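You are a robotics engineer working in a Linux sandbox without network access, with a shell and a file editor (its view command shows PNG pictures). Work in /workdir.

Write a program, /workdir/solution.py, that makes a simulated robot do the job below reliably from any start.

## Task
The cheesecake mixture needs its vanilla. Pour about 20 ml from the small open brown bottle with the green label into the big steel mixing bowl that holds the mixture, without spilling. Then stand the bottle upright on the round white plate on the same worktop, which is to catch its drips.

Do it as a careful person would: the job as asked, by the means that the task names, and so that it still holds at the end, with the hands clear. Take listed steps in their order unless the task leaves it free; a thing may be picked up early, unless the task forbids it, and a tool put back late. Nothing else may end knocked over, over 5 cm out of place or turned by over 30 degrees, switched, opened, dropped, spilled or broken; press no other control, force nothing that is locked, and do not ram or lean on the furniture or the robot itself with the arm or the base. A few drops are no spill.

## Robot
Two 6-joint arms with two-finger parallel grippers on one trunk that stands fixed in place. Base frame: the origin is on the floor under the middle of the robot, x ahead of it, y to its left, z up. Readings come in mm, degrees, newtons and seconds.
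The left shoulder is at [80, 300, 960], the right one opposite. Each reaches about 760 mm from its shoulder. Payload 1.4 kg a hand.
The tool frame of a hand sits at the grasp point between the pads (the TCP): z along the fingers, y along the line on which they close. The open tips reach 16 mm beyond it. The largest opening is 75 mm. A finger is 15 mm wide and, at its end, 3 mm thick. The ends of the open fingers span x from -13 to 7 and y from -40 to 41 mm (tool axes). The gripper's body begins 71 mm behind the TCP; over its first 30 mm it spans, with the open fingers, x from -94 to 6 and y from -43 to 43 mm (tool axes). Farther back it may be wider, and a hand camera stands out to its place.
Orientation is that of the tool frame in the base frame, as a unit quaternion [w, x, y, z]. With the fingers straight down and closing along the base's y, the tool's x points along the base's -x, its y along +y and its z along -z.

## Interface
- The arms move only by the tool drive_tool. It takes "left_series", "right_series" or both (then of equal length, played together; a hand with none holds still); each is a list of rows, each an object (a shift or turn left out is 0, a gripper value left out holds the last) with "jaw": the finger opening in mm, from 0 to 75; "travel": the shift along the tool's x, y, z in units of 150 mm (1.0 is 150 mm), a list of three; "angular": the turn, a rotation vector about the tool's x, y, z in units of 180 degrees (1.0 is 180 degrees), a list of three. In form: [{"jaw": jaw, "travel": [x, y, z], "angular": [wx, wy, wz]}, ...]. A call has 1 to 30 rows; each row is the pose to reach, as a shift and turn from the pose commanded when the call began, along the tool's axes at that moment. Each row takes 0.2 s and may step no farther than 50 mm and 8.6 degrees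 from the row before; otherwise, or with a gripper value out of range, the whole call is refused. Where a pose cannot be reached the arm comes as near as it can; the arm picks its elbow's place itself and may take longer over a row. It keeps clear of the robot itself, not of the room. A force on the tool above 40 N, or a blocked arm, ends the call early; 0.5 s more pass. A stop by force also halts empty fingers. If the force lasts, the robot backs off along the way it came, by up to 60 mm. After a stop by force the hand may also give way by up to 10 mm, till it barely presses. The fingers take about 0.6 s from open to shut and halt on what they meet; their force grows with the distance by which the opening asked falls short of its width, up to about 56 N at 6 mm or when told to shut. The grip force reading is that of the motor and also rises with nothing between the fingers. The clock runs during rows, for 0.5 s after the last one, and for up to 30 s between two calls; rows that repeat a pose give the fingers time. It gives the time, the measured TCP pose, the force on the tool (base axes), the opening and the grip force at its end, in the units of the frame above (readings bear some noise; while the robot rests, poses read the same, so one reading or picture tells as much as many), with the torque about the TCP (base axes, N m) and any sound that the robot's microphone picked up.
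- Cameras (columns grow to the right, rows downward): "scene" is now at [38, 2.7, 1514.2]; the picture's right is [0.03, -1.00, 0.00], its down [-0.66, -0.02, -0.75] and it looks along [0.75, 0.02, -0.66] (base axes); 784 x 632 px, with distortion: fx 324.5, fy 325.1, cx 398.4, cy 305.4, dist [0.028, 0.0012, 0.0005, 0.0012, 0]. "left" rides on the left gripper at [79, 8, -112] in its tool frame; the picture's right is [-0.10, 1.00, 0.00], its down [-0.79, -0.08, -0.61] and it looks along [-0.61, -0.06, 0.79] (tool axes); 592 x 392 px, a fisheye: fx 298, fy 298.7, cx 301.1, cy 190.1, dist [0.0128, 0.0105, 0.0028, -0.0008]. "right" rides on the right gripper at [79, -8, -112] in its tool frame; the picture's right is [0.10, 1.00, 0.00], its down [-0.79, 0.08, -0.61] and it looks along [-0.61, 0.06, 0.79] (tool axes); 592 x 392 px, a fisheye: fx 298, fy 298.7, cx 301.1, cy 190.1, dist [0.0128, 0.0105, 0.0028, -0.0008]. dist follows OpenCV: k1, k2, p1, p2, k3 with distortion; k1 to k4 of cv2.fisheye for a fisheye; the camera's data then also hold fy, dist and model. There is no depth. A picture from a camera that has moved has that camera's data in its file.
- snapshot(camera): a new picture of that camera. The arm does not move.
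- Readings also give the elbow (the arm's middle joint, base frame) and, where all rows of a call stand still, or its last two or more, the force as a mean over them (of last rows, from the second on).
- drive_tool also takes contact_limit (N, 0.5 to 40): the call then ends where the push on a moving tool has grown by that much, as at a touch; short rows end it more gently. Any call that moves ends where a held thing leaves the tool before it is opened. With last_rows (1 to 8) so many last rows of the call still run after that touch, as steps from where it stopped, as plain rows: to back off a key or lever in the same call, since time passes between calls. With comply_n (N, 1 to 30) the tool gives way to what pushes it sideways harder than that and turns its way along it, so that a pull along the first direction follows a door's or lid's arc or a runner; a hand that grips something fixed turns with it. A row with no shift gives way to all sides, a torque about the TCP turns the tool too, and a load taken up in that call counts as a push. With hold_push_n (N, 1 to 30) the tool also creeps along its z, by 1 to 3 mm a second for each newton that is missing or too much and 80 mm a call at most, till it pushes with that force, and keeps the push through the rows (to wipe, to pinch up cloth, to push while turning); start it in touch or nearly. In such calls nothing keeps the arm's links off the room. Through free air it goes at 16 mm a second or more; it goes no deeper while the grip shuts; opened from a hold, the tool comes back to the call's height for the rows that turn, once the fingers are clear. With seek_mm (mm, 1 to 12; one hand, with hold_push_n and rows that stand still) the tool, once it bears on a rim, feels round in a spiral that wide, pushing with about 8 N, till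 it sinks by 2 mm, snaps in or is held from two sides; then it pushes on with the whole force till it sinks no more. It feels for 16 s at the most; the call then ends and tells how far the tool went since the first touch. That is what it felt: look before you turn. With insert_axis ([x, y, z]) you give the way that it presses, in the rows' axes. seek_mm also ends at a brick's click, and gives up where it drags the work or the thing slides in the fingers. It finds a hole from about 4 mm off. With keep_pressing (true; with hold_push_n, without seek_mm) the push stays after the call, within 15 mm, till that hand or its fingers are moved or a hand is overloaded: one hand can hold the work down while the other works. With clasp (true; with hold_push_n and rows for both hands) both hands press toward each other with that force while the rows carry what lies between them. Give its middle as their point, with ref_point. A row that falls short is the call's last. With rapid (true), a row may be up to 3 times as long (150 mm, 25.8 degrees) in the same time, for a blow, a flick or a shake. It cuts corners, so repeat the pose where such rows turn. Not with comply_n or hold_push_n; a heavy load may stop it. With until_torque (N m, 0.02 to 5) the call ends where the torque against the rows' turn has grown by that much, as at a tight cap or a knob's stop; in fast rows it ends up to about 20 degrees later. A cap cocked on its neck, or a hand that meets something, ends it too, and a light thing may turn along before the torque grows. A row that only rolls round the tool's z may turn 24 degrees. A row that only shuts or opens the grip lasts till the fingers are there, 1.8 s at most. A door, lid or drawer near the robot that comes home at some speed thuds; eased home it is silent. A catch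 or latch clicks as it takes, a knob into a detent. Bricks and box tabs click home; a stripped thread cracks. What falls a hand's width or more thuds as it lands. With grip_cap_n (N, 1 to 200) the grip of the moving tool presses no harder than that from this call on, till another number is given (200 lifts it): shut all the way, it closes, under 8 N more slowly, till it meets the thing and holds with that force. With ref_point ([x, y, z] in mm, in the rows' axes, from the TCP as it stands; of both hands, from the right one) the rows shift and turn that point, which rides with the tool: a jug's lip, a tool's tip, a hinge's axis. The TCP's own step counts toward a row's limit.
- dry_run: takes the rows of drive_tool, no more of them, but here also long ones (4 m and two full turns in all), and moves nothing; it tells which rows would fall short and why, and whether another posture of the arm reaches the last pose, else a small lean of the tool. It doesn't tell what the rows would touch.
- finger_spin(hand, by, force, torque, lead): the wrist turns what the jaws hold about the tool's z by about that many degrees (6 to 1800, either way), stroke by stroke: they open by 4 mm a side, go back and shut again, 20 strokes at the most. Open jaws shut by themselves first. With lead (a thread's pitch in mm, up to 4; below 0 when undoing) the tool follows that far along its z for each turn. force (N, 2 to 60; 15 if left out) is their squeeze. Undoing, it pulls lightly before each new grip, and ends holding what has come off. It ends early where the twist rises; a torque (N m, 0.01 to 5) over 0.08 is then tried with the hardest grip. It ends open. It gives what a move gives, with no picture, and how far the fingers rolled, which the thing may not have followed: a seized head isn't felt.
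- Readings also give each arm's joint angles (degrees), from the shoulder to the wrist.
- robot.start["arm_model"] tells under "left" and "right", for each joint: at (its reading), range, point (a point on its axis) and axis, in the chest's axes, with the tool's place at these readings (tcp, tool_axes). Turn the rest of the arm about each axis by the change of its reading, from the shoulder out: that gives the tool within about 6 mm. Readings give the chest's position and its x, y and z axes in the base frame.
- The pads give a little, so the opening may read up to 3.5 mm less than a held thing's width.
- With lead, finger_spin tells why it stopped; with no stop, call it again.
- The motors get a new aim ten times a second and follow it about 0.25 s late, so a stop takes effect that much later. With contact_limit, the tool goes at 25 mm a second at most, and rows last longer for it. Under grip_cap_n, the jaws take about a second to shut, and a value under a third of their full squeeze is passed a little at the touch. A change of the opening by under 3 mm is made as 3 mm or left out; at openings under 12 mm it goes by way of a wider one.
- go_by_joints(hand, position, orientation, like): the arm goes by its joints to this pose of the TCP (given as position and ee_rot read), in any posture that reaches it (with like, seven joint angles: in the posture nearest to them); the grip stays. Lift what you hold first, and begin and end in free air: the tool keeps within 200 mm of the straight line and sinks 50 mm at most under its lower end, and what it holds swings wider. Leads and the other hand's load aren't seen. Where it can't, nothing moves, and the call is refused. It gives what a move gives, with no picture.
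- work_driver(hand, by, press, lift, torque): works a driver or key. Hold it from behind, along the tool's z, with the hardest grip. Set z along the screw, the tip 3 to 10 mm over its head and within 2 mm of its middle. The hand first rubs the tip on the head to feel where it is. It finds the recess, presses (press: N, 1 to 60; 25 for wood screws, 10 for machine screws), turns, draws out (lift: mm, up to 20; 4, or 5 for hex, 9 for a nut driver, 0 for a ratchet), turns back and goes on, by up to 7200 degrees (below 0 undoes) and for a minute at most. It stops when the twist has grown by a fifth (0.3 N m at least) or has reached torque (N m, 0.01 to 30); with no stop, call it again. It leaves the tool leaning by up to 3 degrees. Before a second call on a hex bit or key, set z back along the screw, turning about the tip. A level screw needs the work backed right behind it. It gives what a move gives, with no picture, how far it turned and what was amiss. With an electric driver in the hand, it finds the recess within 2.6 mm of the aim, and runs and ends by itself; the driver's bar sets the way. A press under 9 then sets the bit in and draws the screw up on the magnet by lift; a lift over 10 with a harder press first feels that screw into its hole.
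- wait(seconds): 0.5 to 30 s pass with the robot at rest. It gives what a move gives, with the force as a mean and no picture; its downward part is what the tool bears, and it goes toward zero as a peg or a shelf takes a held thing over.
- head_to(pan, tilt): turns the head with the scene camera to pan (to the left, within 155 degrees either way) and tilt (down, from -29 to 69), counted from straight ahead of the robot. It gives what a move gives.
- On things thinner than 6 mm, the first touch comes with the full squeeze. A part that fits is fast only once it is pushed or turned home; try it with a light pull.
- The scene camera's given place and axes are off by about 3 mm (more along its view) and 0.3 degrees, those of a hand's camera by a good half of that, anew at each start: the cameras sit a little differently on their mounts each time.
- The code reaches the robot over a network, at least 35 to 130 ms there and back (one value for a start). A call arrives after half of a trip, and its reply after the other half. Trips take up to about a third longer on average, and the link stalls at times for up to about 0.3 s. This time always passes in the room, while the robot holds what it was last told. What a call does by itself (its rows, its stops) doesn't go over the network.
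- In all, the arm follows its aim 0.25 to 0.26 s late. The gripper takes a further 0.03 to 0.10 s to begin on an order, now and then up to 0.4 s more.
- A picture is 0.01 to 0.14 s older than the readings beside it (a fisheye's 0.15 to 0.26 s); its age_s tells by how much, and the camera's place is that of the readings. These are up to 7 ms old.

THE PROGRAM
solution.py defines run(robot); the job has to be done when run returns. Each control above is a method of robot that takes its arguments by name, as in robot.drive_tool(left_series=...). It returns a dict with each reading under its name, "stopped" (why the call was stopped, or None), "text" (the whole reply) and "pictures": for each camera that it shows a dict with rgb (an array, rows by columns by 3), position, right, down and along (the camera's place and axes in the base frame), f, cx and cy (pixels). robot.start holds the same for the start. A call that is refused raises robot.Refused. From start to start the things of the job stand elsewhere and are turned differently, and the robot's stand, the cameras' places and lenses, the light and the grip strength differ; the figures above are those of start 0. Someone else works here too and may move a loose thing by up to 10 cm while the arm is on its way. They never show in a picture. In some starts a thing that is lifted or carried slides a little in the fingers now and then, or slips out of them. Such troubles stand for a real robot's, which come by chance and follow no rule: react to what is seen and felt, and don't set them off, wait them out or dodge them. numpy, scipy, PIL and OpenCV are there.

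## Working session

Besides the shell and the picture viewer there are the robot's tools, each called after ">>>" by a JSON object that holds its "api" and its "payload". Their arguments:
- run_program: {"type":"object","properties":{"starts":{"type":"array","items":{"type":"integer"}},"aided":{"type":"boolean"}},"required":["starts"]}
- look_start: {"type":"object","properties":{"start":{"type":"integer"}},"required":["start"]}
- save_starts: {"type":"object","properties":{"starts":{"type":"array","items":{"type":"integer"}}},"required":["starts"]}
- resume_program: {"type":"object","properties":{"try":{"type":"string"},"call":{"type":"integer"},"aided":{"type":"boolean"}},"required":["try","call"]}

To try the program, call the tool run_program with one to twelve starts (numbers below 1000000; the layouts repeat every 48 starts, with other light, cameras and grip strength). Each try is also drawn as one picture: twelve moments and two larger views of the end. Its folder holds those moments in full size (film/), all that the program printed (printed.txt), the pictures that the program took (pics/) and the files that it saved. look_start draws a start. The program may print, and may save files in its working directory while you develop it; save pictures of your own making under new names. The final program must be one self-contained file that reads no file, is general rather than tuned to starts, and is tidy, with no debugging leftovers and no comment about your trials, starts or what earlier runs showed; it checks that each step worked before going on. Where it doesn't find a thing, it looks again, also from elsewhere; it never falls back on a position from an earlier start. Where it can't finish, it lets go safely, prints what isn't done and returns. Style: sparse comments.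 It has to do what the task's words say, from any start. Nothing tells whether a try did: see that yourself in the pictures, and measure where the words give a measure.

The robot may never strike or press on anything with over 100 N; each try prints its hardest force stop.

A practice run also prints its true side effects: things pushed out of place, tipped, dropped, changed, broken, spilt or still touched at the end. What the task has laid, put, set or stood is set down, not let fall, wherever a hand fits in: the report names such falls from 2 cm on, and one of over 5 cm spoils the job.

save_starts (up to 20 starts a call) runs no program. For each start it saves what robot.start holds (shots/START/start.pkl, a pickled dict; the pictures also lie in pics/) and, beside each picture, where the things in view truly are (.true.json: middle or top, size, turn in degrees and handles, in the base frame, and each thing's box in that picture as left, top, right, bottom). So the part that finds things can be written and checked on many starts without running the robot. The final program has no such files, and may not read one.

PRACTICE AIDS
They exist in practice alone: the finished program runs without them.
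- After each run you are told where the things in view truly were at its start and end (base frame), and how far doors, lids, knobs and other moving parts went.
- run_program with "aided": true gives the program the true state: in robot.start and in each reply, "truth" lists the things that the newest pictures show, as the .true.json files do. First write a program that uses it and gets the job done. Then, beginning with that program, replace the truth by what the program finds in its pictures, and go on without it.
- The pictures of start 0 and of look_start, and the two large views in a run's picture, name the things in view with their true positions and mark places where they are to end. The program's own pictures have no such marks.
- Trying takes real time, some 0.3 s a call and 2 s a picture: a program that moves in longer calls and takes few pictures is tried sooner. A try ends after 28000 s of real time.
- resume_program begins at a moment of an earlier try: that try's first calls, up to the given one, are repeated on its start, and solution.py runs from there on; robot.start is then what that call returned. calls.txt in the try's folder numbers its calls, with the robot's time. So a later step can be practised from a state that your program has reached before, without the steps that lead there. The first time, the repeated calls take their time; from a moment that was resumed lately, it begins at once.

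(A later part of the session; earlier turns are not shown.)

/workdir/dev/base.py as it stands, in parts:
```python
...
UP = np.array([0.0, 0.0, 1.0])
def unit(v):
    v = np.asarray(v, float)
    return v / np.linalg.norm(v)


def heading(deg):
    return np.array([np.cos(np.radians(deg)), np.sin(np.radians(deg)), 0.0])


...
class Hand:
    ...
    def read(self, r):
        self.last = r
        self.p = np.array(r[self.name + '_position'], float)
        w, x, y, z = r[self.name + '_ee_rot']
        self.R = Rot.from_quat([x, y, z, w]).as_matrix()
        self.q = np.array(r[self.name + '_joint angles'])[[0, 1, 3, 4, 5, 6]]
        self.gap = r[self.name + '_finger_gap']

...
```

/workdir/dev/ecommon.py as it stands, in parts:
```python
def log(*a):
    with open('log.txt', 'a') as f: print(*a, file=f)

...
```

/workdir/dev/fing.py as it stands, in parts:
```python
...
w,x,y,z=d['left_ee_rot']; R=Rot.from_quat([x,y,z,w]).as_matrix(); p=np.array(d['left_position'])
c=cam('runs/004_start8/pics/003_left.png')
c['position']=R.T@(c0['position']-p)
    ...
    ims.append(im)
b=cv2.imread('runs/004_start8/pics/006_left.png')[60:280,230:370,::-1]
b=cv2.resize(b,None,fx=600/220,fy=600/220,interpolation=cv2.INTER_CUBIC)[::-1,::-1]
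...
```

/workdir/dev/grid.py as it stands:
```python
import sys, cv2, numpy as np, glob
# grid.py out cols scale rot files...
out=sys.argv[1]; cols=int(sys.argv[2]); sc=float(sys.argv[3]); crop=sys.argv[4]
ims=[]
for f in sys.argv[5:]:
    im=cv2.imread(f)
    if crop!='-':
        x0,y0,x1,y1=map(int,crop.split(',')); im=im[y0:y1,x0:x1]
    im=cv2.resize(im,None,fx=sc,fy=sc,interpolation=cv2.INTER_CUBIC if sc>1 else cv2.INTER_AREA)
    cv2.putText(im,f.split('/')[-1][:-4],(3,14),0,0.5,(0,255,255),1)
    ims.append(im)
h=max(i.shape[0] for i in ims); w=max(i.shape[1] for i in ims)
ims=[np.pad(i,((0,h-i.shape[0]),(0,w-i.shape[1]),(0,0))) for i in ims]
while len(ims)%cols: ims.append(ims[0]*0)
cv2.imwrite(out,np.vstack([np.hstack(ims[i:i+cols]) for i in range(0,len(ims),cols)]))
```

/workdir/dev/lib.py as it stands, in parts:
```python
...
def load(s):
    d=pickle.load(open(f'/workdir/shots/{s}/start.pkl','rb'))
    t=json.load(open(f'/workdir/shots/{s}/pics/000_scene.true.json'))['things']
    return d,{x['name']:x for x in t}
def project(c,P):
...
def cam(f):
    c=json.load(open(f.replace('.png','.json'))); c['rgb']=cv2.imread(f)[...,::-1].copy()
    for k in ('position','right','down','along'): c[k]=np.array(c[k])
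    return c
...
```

>>> {"api": "run_program", "payload": {"starts": [8], "aided": true}}

```text
start 8: the program ran to its end; ended at 43 s after 51 calls; force stops 0; side effects: none; picture: runs/007_start8/film.png
truly, at the start (base frame, mm): vanilla extract bottle middle [540.0, -59.0, 962.0], turned -81.0 degrees; steel mixing bowl middle [649.0, 231.0, 973.0], turned -45.0 degrees; side plate middle [638.0, -232.0, 910.0], turned 125.0 degrees; mixer speed switch middle [368.0, 355.0, 1014.0], slid to -0.0 (shut 0.0, open 21.0); hand mixer middle [428.0, 326.0, 1002.0], turned -26.0 degrees; beater middle [528.0, 258.0, 1057.0], turned 64.0 degrees; beater middle [543.0, 291.0, 1057.0], turned 64.0 degrees; front left ring key middle [643.0, 127.0, 903.0], slid to -0.0 (shut 0.0, open 2.0); back left ring key middle [661.0, 108.0, 903.0], slid to -0.0 (shut 0.0, open 2.0); right pan cupboard door middle [391.0, 286.0, 509.0], turned to 0.0 degrees (shut 0.0, open 92.0); top baking drawer middle [764.0, -205.0, 756.0], slid to 0.0 (shut 0.0, open 380.0); bamboo chopping board middle [607.0, 507.0, 911.0], turned -47.0 degrees; front right ring key middle [680.0, 90.0, 903.0], slid to -0.0 (shut 0.0, open 2.0); dessert glass middle [378.0, 653.0, 941.0], turned -45.0 degrees; black bottle cap middle [785.0, -148.0, 908.0], turned -45.0 degrees; strawberry middle [582.0, 554.0, 941.0], turned -25.0 degrees
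truly, at the end (base frame, mm): vanilla extract bottle middle [484.0, -41.0, 962.0], turned -108.0 degrees; steel mixing bowl middle [649.0, 231.0, 973.0], turned -45.0 degrees; side plate middle [638.0, -232.0, 910.0], turned 125.0 degrees; back left ring key middle [661.0, 108.0, 903.0], slid to -0.0 (shut 0.0, open 2.0); front left ring key middle [643.0, 127.0, 903.0], slid to -0.0 (shut 0.0, open 2.0); front right ring key middle [680.0, 90.0, 903.0], slid to -0.0 (shut 0.0, open 2.0); back right ring key middle [698.0, 71.0, 903.0], slid to -0.0 (shut 0.0, open 2.0); beater middle [528.0, 258.0, 1057.0], turned 64.0 degrees; hob minus key middle [724.0, 45.0, 903.0], slid to -0.0 (shut 0.0, open 2.0); black bottle cap middle [785.0, -148.0, 908.0], turned -45.0 degrees; hob plus key middle [744.0, 25.0, 903.0], slid to -0.0 (shut 0.0, open 2.0); hob power key middle [770.0, -1.0, 903.0], slid to -0.0 (shut 0.0, open 2.0); beater middle [543.0, 291.0, 1057.0], turned 64.0 degrees; hand mixer middle [428.0, 326.0, 1002.0], turned -26.0 degrees; top baking drawer middle [764.0, -205.0, 756.0], slid to 0.0 (shut 0.0, open 380.0); mixer cord middle [846.0, 116.0, 909.0]
truly, parts that move: mixer speed switch slides from 0 (shut) to 21 (open) mm: -0 at the start, -0 to -0 on the way, -0 at the end; front left ring key slides from 0 (shut) to 2 (open) mm: -0 at the start, -0 to -0 on the way, -0 at the end; back left ring key slides from 0 (shut) to 2 (open) mm: -0 at the start, -0 to -0 on the way, -0 at the end; right pan cupboard door turns from 0 (shut) to 92 (open) degrees: 0 at the start, 0 to 0 on the way, 0 at the end; top baking drawer slides from 0 (shut) to 380 (open) mm: 0 at the start, 0 to 0 on the way, 0 at the end; front right ring key slides from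 0 (shut) to 2 (open) mm: -0 at the start, -0 to -0 on the way, -0 at the end; back right ring key slides from 0 (shut) to 2 (open) mm: -0 at the start, -0 to -0 on the way, -0 at the end; hob minus key slides from 0 (shut) to 2 (open) mm: -0 at the start, -0 to -0 on the way, -0 at the end
```

```bash
cd /workdir; D=$(ls -d runs/* | tail -1); ls $D; cut -c1-330 $D/log.txt | tail -42 | cut -c1-260; R=($(ls $D/pics/*_right.png)); python3 dev/grid.py dev/z.png 6 1.5 200,60,400,290 ${R[@]: -17}
```

```text
calls.txt
film
film.png
log.txt
pics
printed.txt
solution.py
pre t 4.2 p [448.5 -16.5 997.3] err [-0.7  0.6  5.3] [-0.7  0.2  0.1] q [ 43.6  12.2 105.7   3.3 106.   10.3] gap 75.0 F [-1.7, 2.9, 1.5] None
pre2 t 6.2 p [492.1 -37.5 955.4] err [-1.9  0.8  3.8] [-0.3 -0.2  0.2] q [ 41.7  24.4  99.7  -3.5 104.6   8.6] gap 75.0 F [-4.6, 3.0, 0.0] None
at t 7.9 p [540.3 -60.9 952.5] err [-1.6 -1.1  4.3] [-0.7 -0.7  0.3] q [ 39.9  35.5  83.3   1.5 103.1   7.7] gap 75.0 F [-7.1, 5.6, -0.6] None
grip t 9.3 p [539.9 -60.  952.3] err [-2.  -0.2  4.1] [-0.1 -0.3  0.1] q [ 39.9  35.6  82.8   2.4 103.1   7.4] gap 48.7 F [-5.1, 3.4, 0.7] None
ODD ['stopped in row 5 (left hand): the held thing left the tool; the commanded pose is now the measured one']
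lift t 11.4 p [ 541.6  -61.3 1027.3] err [0. 0. 0.] [0. 0. 0.] q [ 39.9  34.9  65.9  21.2 102.9   7.3] gap 19.2 F [-0.4, 1.0, -0.7] stopped in row 5 (left hand): the held thing left the tool; the commanded pose is now the measured one
{'stopped': None, 'text': 'left hand would fall short: row 2 (row 2: the arm is stretched; short by 352.0 mm and 0.0 degrees; no clear posture reaches the last pose from here)', 'left hand would fall short': 'row 2 (row 2: the arm is stretched; short by 352.0 
ODD ['stopped in row 8 (left hand): the held thing left the tool; the commanded pose is now the measured one']
ready t 16.9 p [ 504.2  -30.6 1082.2] err [-1.6 -0.3  7.5] [ 0.4 -1.4  0. ] q [19.4 48.  46.2 34.8 21.6 37.1] gap 0.0 F [0.4, 0.7, 1.4] None
look t 22.8 p [ 533.9 -118.7 1052.4] err [-64.4 -90.4 -23.4] [-18.5  16.6 -32.4] q [  9.2  53.2  17.4  87.2  40.8 -52.5] gap 75.0 F [-1.2, -0.9, -0.2] None
tilt 79.35 t 24.4 p [ 505.6  -33.3 1076.9] err [ 2.1 -2.  -7.5] [0.5 0.5 0. ] q [19.1 48.1 52.3 22.8 17.8 51.1] gap 0.0 F [12.6, -2.9, 2.1] None
 0
tilt 81.36 t 25.5 p [ 505.2  -33.3 1078. ] err [ 2.1 -1.8 -8.9] [ 0.5  0.5 -0.1] q [19.1 47.7 54.3 19.2 17.  54.8] gap 0.0 F [6.0, -1.4, 2.9] None
 0
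tilt 83.20 t 26.5 p [ 505.   -33.3 1080.2] err [ 2.3 -1.6 -9.2] [0.7 0.4 0.3] q [19.  46.9 56.8 14.6 16.6 59.3] gap 0.0 F [7.9, -2.9, 0.5] None
 0
 0
 0
27.7
tilt 85.23 t 28.5 p [ 504.6  -33.1 1083.8] err [ 2.1 -1.3 -8.1] [0.7 0.4 0.3] q [19.  46.4 58.5 10.7 15.9 63.6] gap 0.0 F [8.6, -2.0, 1.8] None
 0
 0
 0
29.8
 0
30.9
tilt 87.57 t 31.6 p [ 504.   -32.8 1087.4] err [ 1.6 -0.9 -7. ] [ 0.5  0.7 -0. ] q [18.9 46.1 60.4  5.6 14.9 69. ] gap 0.0 F [-8.8, 1.1, -2.4] None
 0
 0
 0
32.9
 0
34.0
 0
35.2
 0
37.3
 0
39.4
 0
41.5
tilt 70.81 t 42.5 p [ 504.5  -27.5 1082.8] err [-1.3  2.8  8.1] [-0.4 -0.5 -0. ] q [19.  47.7 47.5 33.  20.5 38.5] gap 0.0 F [-0.2, -0.3, 0.9] None
```

View /workdir/dev/z.png

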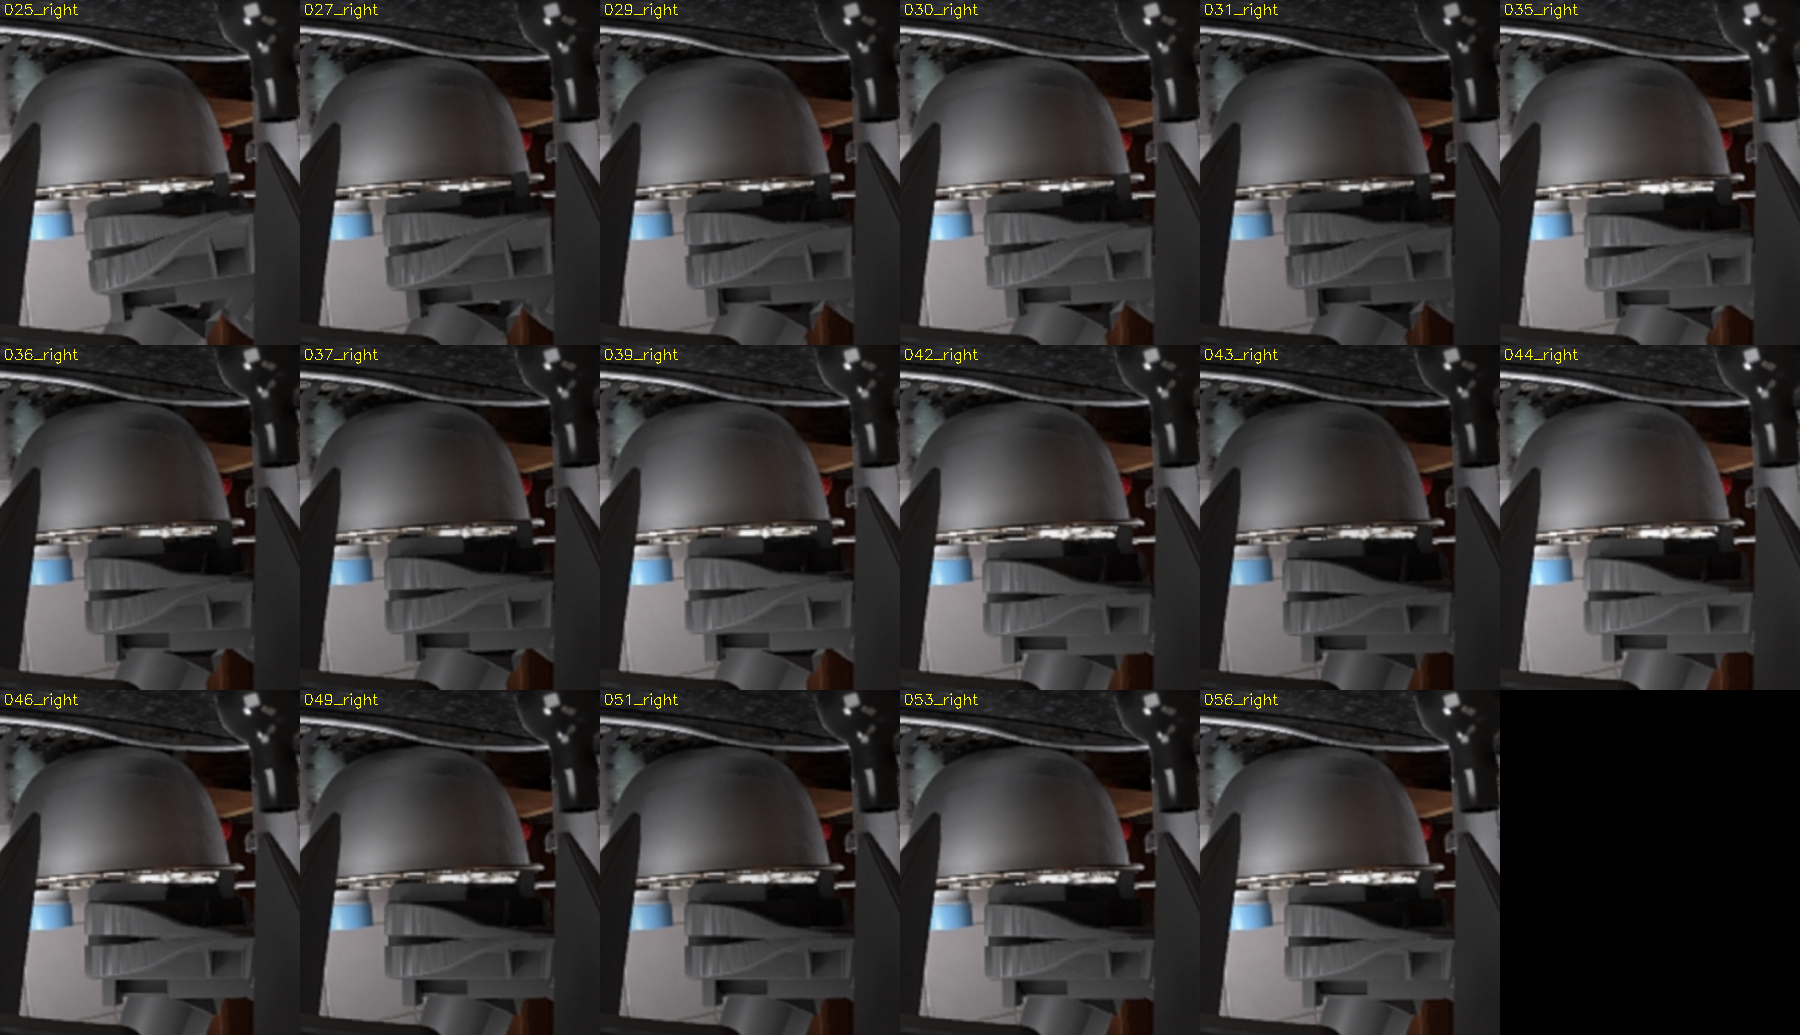

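```bash
cd /workdir; python3 dev/grid.py dev/z.png 5 1.3 170,0,440,320 runs/004_start8/pics/015_left.png runs/006_start8/pics/010_left.png runs/006_start1/pics/010_left.png runs/006_start0/pics/010_left.png $(ls runs/007_start8/pics/*_left.png | tail -1); grep -h finger_force runs/004_start8/printed.txt | cut -c1-80; ls runs/007_start8/film
```

```text
left_finger_force: 0.0
right_finger_force: 0.0
dict_keys(['stopped', 'text', 'time', 'left_position', 'left_ee_rot', 'left_forc
left_finger_force: 51.3
right_finger_force: 0.1
00_0s.png
01_5s.png
02_11s.png
03_11s.png
04_17s.png
05_22s.png
06_23s.png
07_29s.png
08_34s.png
09_34s.png
10_39s.png
11_43s.png
```

View /workdir/dev/z.png

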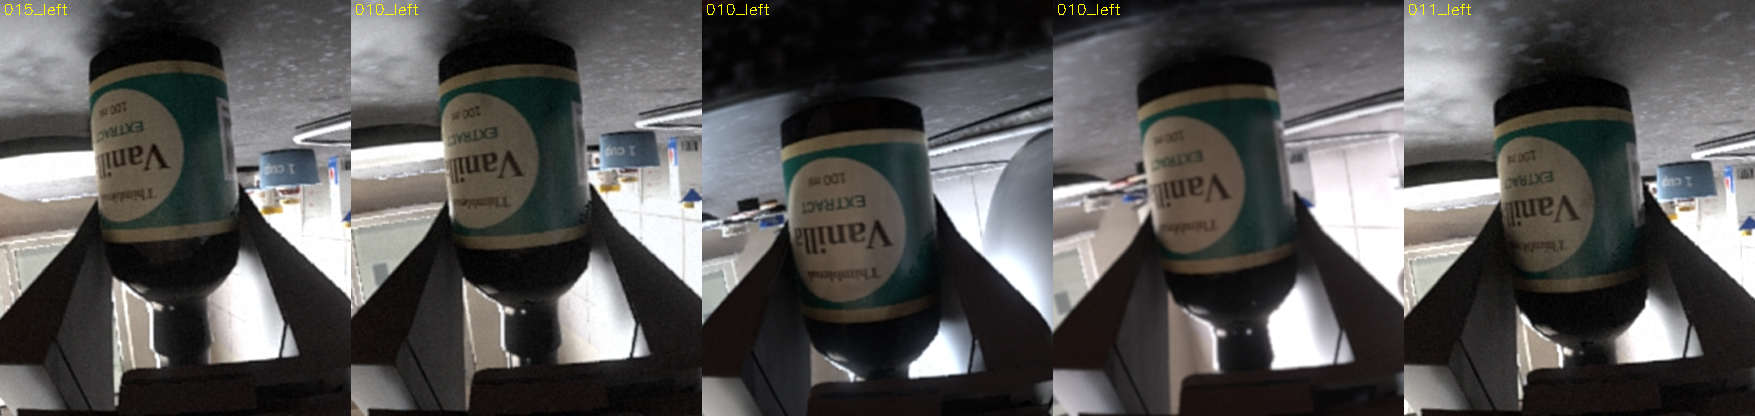

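```bash
cd /workdir; cat > dev/prof.py <<'E'
import sys; sys.path.insert(0,'dev')
from lib import *
ims=[]
for f,B in [('runs/004_start8/pics/006_left.png',(540,-59)),('runs/004_start8/pics/003_left.png',(540,-59)),('runs/004_start8/pics/010_right.png',(540,-59))]:
    c=cam(f); B=np.array([*B,900.]); v=B-c['position']; v[2]=0; print(np.linalg.norm(v), c['position']); v/=np.linalg.norm(v); s=np.array([v[1],-v[0],0])
    S,H=np.meshgrid(np.arange(-45,45,1/6),np.arange(140,-20,-1/6))
    uv=project(c,B+S[...,None]*s+H[...,None]*np.array([0,0,1.])).astype('f4')
    im=cv2.remap(c['rgb'],uv[...,0],uv[...,1],cv2.INTER_CUBIC); im=(255*(im/255.)**.6).astype('uint8')
    for a in range(-40,45,10): im[::6,int((a+45)*6)]=(255,0,0); cv2.putText(im,str(a),(int((a+45)*6),10),0,.4,(255,0,0))
    for a in range(-10,140,10): im[int((140-a)*6),::6]=(255,0,0); cv2.putText(im,str(a),(0,int((140-a)*6)),0,.4,(255,0,0))
    ims.append(im)
cv2.imwrite('dev/z.png',np.hstack(ims)[...,::-1])
E
python3 dev/prof.py
```

```text
202.05665047208913 [363.3  39.  952.7]
248.20580170495614 [ 322.4   60.4 1000.9]
307.2783754187724 [ 481.2 -360.6  990.5]
```

View /workdir/dev/z.png

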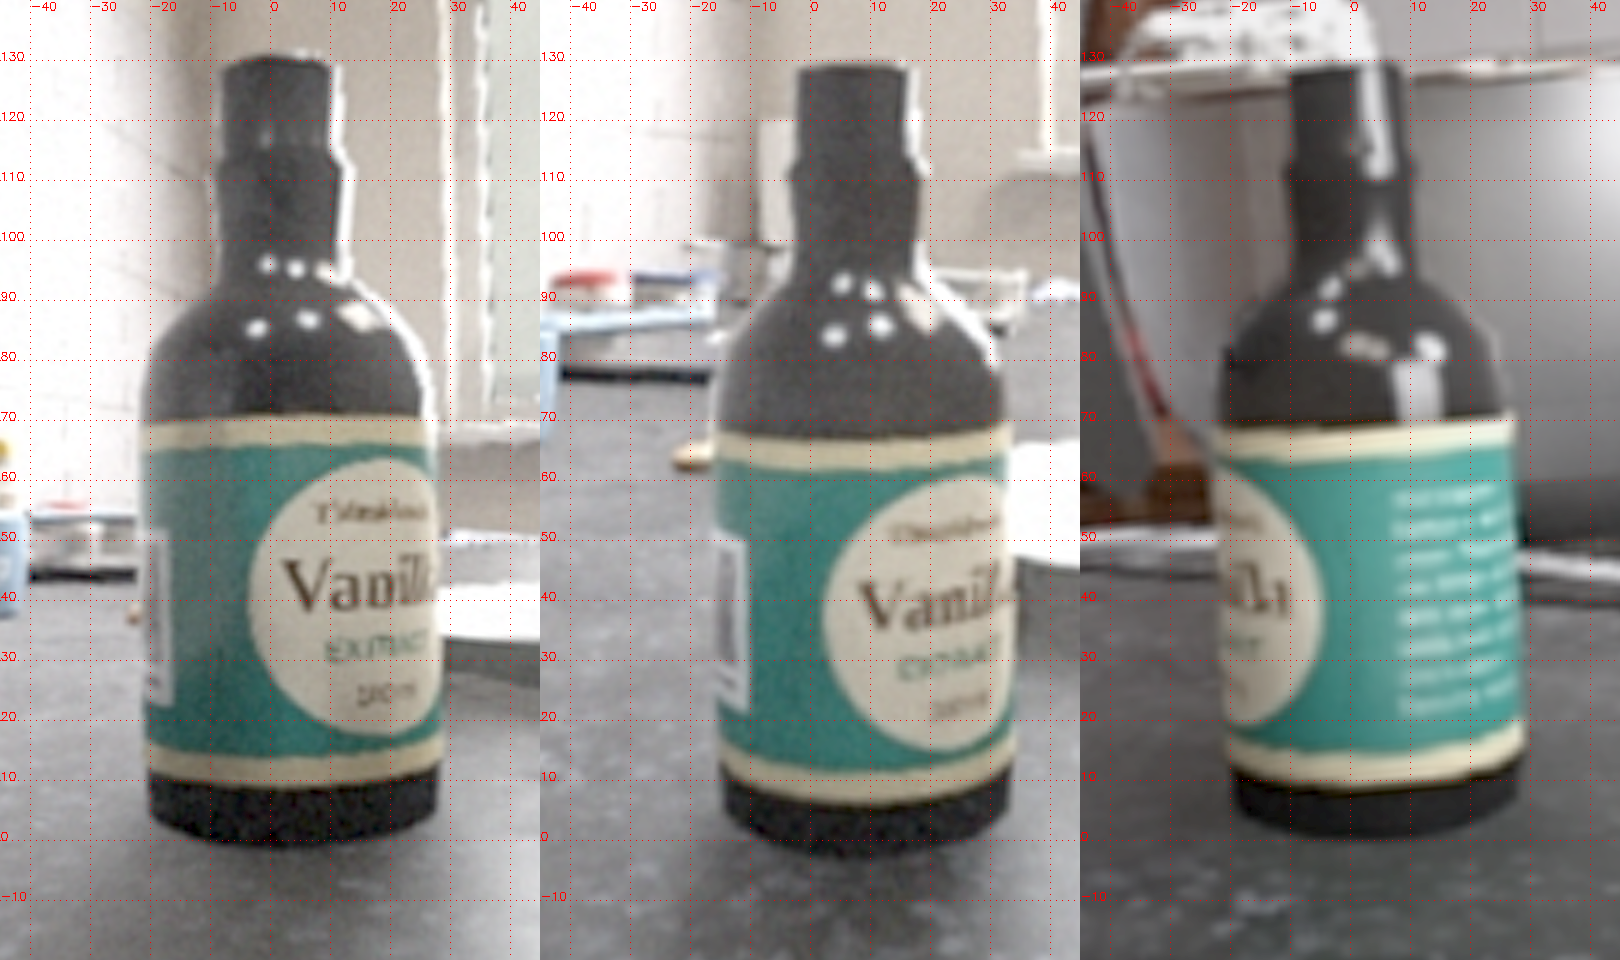

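```bash
cd /workdir; cat > dev/vis.py <<'E'
WORKTOP = 900.0
BOTTLE_R, BOTTLE_H, STRIPES, STRIPE_W = 24.3, 124.0, (10.6, 62.2), 4.4
BOWL_R, RIM_W, RIM_Z = 142.0, 12.0, WORKTOP + 141.0
PLATE_R, PLATE_RIM_Z = 99.0, WORKTOP + 19.0


class View:
    def __init__(self, picture):
        self.cam = picture
        self.eye = np.array(picture['position'], float)
        self.axes = np.array([picture['right'], picture['down'], picture['along']], float)
        self.rgb = picture['rgb'].astype(np.float32)
        self.log = np.log(cv2.GaussianBlur(self.rgb, (0, 0), 0.6) + 10)

    def project(self, points):
        c, k = self.cam, self.cam['dist']
        x, y, z = np.moveaxis((points - self.eye) @ self.axes.T, -1, 0)
        if c['model'] == 'fisheye':
            r = np.hypot(x, y) + 1e-9
            t = np.arctan2(r, z)
            s = t * np.polyval([k[3], k[2], k[1], k[0], 1], t * t) / r
            x, y = x * s, y * s
        else:
            z = np.maximum(z, 0.2 * np.hypot(x, y) + 1e-6)
            a, b = x / z, y / z
            r2 = a * a + b * b
            s = np.polyval([k[4], k[1], k[0], 1], r2)
            x = a * s + 2 * k[2] * a * b + k[3] * (r2 + 2 * a * a)
            y = b * s + k[2] * (r2 + 2 * b * b) + 2 * k[3] * a * b
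        return np.stack([c['cx'] + c['f'] * x, c['cy'] + c['fy'] * y], -1)

    def ray(self, pixel):
        c = self.cam
        K = np.array([[c['f'], 0, c['cx']], [0, c['fy'], c['cy']], [0, 0, 1]])
        undo = cv2.fisheye.undistortPoints if c['model'] == 'fisheye' else cv2.undistortPoints
        x, y = undo(np.array([[pixel]], float), K, np.array(c['dist'], float))[0, 0]
        return unit(np.array([x, y, 1]) @ self.axes)

    def sample(self, image, points):
        uv = self.project(points).astype(np.float32).reshape(len(points), -1, 2)
        out = cv2.remap(image, uv[..., 0], uv[..., 1], cv2.INTER_LINEAR, borderMode=cv2.BORDER_REPLICATE)
        return out.reshape(points.shape[:-1] + image.shape[2:])

    def pixel_mm(self, point):
        return np.linalg.norm(point - self.eye) / self.cam['f']

    def green(self):
        r, g, b = np.moveaxis(self.log, -1, 0)
        return np.clip(np.minimum(g - r, 1.5 * (g - b) + 0.25) / 0.3, 0, 1)


def climb(score, start, spread, rounds=14, count=250):
    rng = np.random.default_rng(0)
    best, cov = np.array(start, float), np.diag(np.square(spread, dtype=float))
    for _ in range(rounds):
        tries = rng.multivariate_normal(best, cov, count)
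        tries[0] = best
        values = score(tries)
        top = np.argsort(-values)[:count // 10]
        best, cov = tries[top[0]], 0.4 * cov + 0.6 * np.cov(tries[top].T)
    return best, values[top[0]]


def lattice(*ranges):
    return np.stack(np.meshgrid(*ranges, indexing='ij'), -1).reshape(-1, len(ranges))


def rows_unit(v):
    return v / np.linalg.norm(v, axis=-1, keepdims=True)


def label_score(view, green, middle, axis, reach):
    """How well bottles with these label middles and axes fit: both stripes, the outline and the green."""
    base = middle - np.mean(STRIPES) * axis
    side = rows_unit(np.cross(axis, view.eye - middle))
    front = np.cross(side, axis)

    def surface(angles, heights, radius):
        ring = np.cos(angles)[..., None] * front[:, None] + np.sin(angles)[..., None] * side[:, None]
        return (base[:, None] + radius * ring)[:, :, None] + np.asarray(heights)[:, None] * axis[:, None, None]

    around = np.radians(np.linspace(-66, 66, 15))[None]
    offsets = np.array([-1, -1, 1, 1]) * STRIPE_W / 2 + np.array([-1, 1, -1, 1]) * np.minimum(reach, [9, 2, 2, 9])
    red = view.sample(view.log, surface(around, np.add.outer(STRIPES, offsets).ravel(), BOTTLE_R))[..., 0]
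    red = red.reshape(len(middle), -1, 2, 4)
    rise, fall = red[..., 1] - red[..., 0], red[..., 2] - red[..., 3]
    stripes = np.tanh(0.35 * (rise + fall) + 0.6 * np.minimum(rise, fall)).mean(1)

    limb = np.arccos(BOTTLE_R / np.linalg.norm(np.cross(axis, view.eye - middle), axis=1))[:, None] * [-1, 1]
    heights = np.linspace(6, 68, 16)
    step = view.sample(view.log, surface(limb, heights, BOTTLE_R - reach)) \
        - view.sample(view.log, surface(limb, heights, BOTTLE_R + reach))
    outline = np.tanh(np.linalg.norm(step, axis=-1)).mean((1, 2))

    heights = np.linspace(16, 57, 6)
    colour = view.sample(green, surface(around, heights, BOTTLE_R)).mean((1, 2)) \
        - view.sample(green, surface(limb, heights, BOTTLE_R + 2 + 2 * reach)).mean((1, 2))
    return 0.3 * stripes.sum(1) + 0.4 * stripes.min(1) + 0.6 * outline + 0.5 * np.minimum(colour, 0.35)


def green_patches(green, least):
    mask = cv2.morphologyEx((green > 0.7).astype(np.uint8), cv2.MORPH_CLOSE, np.ones((3, 3), np.uint8))
    _, _, stats, centres = cv2.connectedComponentsWithStats(mask)
    order = 1 + np.argsort(-stats[1:, cv2.CC_STAT_AREA])
    return [centres[i] for i in order[:12] if stats[i, cv2.CC_STAT_AREA] >= least]


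def within_work_area(p):
    return 300 < p[0] < 900 and abs(p[1]) < 450


def find_standing_bottle(view, floor=WORKTOP):
    green, height = view.green(), floor + np.mean(STRIPES)
    found, most = None, 0.0
    for pixel in green_patches(green, 8):
        ray = view.ray(pixel)
        guess = view.eye + ray * (height - view.eye[2]) / min(ray[2], -0.05)
        if not within_work_area(guess):
            continue

        def score(xy):
            middle = np.c_[xy, np.full(len(xy), height)]
            return label_score(view, green, middle, np.tile(UP, (len(xy), 1)), view.pixel_mm(guess))

        grid = guess[:2] + lattice(np.arange(-40, 70, 2.0), np.arange(-36, 37, 2.0))
        xy, value = climb(score, grid[np.argmax(score(grid))], [2, 2], 5, 100)
        if value > most:
            found, most = np.r_[xy, floor], value
    return found, most


def fit_bottle(view, base, axis, leeway=45, nearer=0.2):
    """The bottle's base and axis near a guess, in the frame that the camera's readings give."""
    green = view.green()
    middle = base + np.mean(STRIPES) * axis
    distance = np.linalg.norm(middle - view.eye)
    depth = (middle - view.eye) / distance
    side = unit(np.cross(axis, depth))
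    frame = np.array([side, np.cross(depth, side), depth])

    def pose(x):
        at = view.eye + (middle - view.eye + x[:, :2] @ frame[:2]) * (1 + x[:, 2:3] / distance)
        return at, rows_unit(axis + np.radians(x[:, 3:]) @ [side, np.cross(axis, side)])

    def score(reach):
        reach = max(reach, view.pixel_mm(middle))
        return lambda x: label_score(view, green, *pose(x), reach) - 0.0004 * np.square(x[:, 3:]).sum(1)

    span = np.arange(-leeway, leeway + 1, 3.0)
    grid = lattice(span, span, np.linspace(-nearer, nearer, 7) * distance, [0], [0])
    values = np.concatenate([score(3.0)(part) for part in np.array_split(grid, 1 + len(grid) // 2000)])
    fits = [climb(score(2.0), grid[i], [3, 2, 0.04 * distance, 4, 3], 6, 200) for i in np.argsort(-values)[:4]]
    x = max(fits, key=lambda fit: fit[1])[0]
    x, value = climb(score(0.9), x, [1, 1, 0.015 * distance, 1.5, 2])
    at, axis = pose(x[None])
    return at[0] - np.mean(STRIPES) * axis[0], axis[0], value


def circle(centres, radius, z, count=72):
    a = np.linspace(0, 2 * np.pi, count, endpoint=False)
    return np.c_[centres, np.full(len(centres), z)][:, None] + radius * np.c_[np.cos(a), np.sin(a), 0 * a]


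def find_circle(score, step):
    grid = lattice(np.arange(400, 900, step), np.arange(-450, 450, step))
    values = np.concatenate([score(part, step) for part in np.array_split(grid, 1 + len(grid) // 4000)])
    fits = [climb(lambda xy: score(xy, 3.0), grid[i], [step, step], 6, 100) for i in np.argsort(-values)[:5]]
    return max(fits, key=lambda fit: fit[1])


def find_plate(view):
    grey = view.log.min(-1)

    def score(xy, reach):
        inner = view.sample(grey, circle(xy, PLATE_R - reach - 1, PLATE_RIM_Z))
        outer = view.sample(grey, circle(xy, PLATE_R + reach + 1, PLATE_RIM_Z))
        well = view.sample(grey, circle(xy, PLATE_R * 0.6, PLATE_RIM_Z))
        return np.tanh(0.7 * np.minimum(inner - outer, well - outer + 0.3)).mean(1)

    return find_circle(score, 6.0)


def find_bowl(view):
    grey = view.log.mean(-1)
    warm = np.clip(view.log[..., 1] - view.log[..., 2], -0.1, 0.15)

    def score(xy, reach):
        at = lambda image, radius: view.sample(image, circle(xy, radius, RIM_Z))
        outer = np.tanh(2 * np.linalg.norm(at(view.log, BOWL_R - reach) - at(view.log, BOWL_R + reach), axis=-1))
        lighter = np.tanh(at(grey, BOWL_R - RIM_W - 12) - at(grey, BOWL_R + reach + 4))
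        mixture = at(warm, 0.4 * BOWL_R) + at(warm, 0.75 * BOWL_R)
        return (0.6 * outer + 0.4 * lighter + mixture).mean(1)

    return find_circle(score, 5.0)
E
cat > dev/tv.py <<'E'
import sys,time,os; sys.path.insert(0,'dev')
from lib import load,cam
exec(open('dev/base.py').read()); exec(open('dev/vis.py').read())
out=[]
for s in sorted(int(x) for x in os.listdir('shots')):
    d,t=load(s); v=View(d['pictures']['scene']); t0=time.time()
    b,sb=find_standing_bottle(v); p,sp=find_plate(v); w,sw=find_bowl(v)
    e=lambda x,n:(np.array(x[:2])-t[n]['centre'][:2]) if x is not None else np.array([999,999])
    out.append([s,*e(b,'vanilla extract bottle'),sb,*e(p,'side plate'),sp,*e(w,'steel mixing bowl'),sw,time.time()-t0])
o=np.array(out); np.set_printoptions(precision=2,suppress=True,linewidth=150)
print('mean',o.mean(0));print('std',o.std(0));print('min',o.min(0));print('max',o.max(0))
print(o[np.abs(o[:,[1,2,4,5,7,8]]).max(1)>18])
E
python3 dev/tv.py
```

```text
mean [30.64  1.76  1.09  0.8   2.12  0.99  0.68  0.95  0.95  0.83  0.9 ]
std [23.52  3.95  2.72  0.1   4.43  2.77  0.06  5.56  3.5   0.08  0.1 ]
min [  0.    -7.18  -5.18   0.6   -6.89  -4.55   0.5  -10.85  -6.28   0.67   0.69]
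max [99.   10.44 10.04  1.07 12.07  9.07  0.8  15.58 10.12  0.97  1.08]
[]
```

```bash
cd /workdir; cat > dev/draw.py <<'E'
def draw_bottle(v,base,axis,size=300):
    im=v.rgb.astype('uint8').copy(); im=(255*(im/255.)**.7).astype('uint8')
    c=v.project(base+62*axis); half=80/v.pixel_mm(base+62*axis); k=size/(2*half)
    M=np.array([[k,0,size/2-k*c[0]],[0,k,size/2-k*c[1]]]); im=cv2.warpAffine(im,M,(size,size),flags=cv2.INTER_CUBIC)
    s=unit(np.cross(axis,v.eye-base)); f=np.cross(s,axis)
    for h,r in [(0,24.3),(10.6,24.3),(62.2,24.3),(124,9.5)]:
        for a in np.radians(np.arange(-80,81,20)):
            p=M@np.r_[v.project(base+h*axis+r*(np.cos(a)*f+np.sin(a)*s)),1]; cv2.circle(im,(int(round(p[0])),int(round(p[1]))),1,(255,0,0),-1)
    return im
def sheet(ims,cols,out='dev/z.png'):
    ims=list(ims)
    while len(ims)%cols: ims.append(ims[0]*0)
    cv2.imwrite(out,np.vstack([np.hstack(ims[i:i+cols]) for i in range(0,len(ims),cols)])[...,::-1])
E
cat > dev/tv2.py <<'E'
import sys,time,os,glob; sys.path.insert(0,'dev')
from lib import load,cam
for f in ('base','vis','draw'): exec(open(f'dev/{f}.py').read())
np.set_printoptions(precision=1,suppress=True,linewidth=150)
ims=[]
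for r,B in [('006_start0',(580,79)),('006_start1',(549,106)),('006_start56',(540,-59))]:
    for f in sorted(glob.glob(f'runs/{r}/pics/*_left.png'))[1:5]:
        v=View(cam(f)); t0=time.time(); b,a,s=fit_bottle(v,np.array([*B,900.]),UP)
        print(f[5:],b-[*B,900],np.degrees(a[:2]),round(s,2),round(time.time()-t0,1)); ims.append(draw_bottle(v,b,a))
for f,t in [('073_scene',90),('077_scene',65),('019_scene',65),('072_right',90),('076_right',65)]:
    v=View(cam(f'runs/005_start8/pics/{f}.png')); ax=UP*np.cos(np.radians(t))+heading(108)*np.sin(np.radians(t))
    b,a,s=fit_bottle(v,np.array([673,107,1145])-62*ax,ax,nearer=0.03 if 'scene' in f else 0.15); print(f,b+62*a,np.degrees(np.arccos(a[2])),round(s,2)); ims.append(draw_bottle(v,b,a))
sheet(ims,6)
E
python3 dev/tv2.py
```

```text
006_start0/pics/003_left.png [  4.2 -15.9  18.7] [-1.3  6.5] 1.1 0.4
006_start0/pics/006_left.png [ 4.8 -7.  15.5] [1.1 6.1] 1.13 0.3
006_start0/pics/008_left.png [ 3.2 -6.9 13.8] [-0.  6.] 1.27 0.4
006_start0/pics/010_left.png [ 1.8 -5.5 13.7] [0.6 2.4] 1.24 0.3
006_start1/pics/003_left.png [ -1.  -17.2  32.2] [-2.5  6.1] 1.25 0.3
006_start1/pics/006_left.png [ -4.4 -11.3  28.3] [-2.2  5.9] 1.28 0.3
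006_start1/pics/008_left.png [ -4.7 -13.9  24.3] [-2.2  6.9] 1.23 0.3
006_start1/pics/010_left.png [-4.1 -4.9 24.6] [-3.3  2.2] 1.26 0.3
006_start56/pics/003_left.png [ -0.1 -10.9   9.4] [-0.3  1.2] 1.21 0.3
006_start56/pics/006_left.png [ 3.3 -6.1  8.8] [0.7 1. ] 1.26 0.3
006_start56/pics/008_left.png [ 2.9 -2.7  9.1] [0.4 1. ] 1.3 0.3
006_start56/pics/010_left.png [ 1.5 -4.2  9. ] [-0.3  1.8] 1.29 0.3
073_scene [ 689.1  105.8 1135.6] 92.5954641518179 1.14
077_scene [ 715.5  115.4 1135.5] 70.41107139941496 1.07
019_scene [ 715.3  111.2 1111.6] 66.9897739168201 0.98
072_right [ 674.2  115.1 1150.5] 89.4106398566264 1.09
076_right [ 661.4  115.2 1168.3] 67.75602568645832 1.09
```

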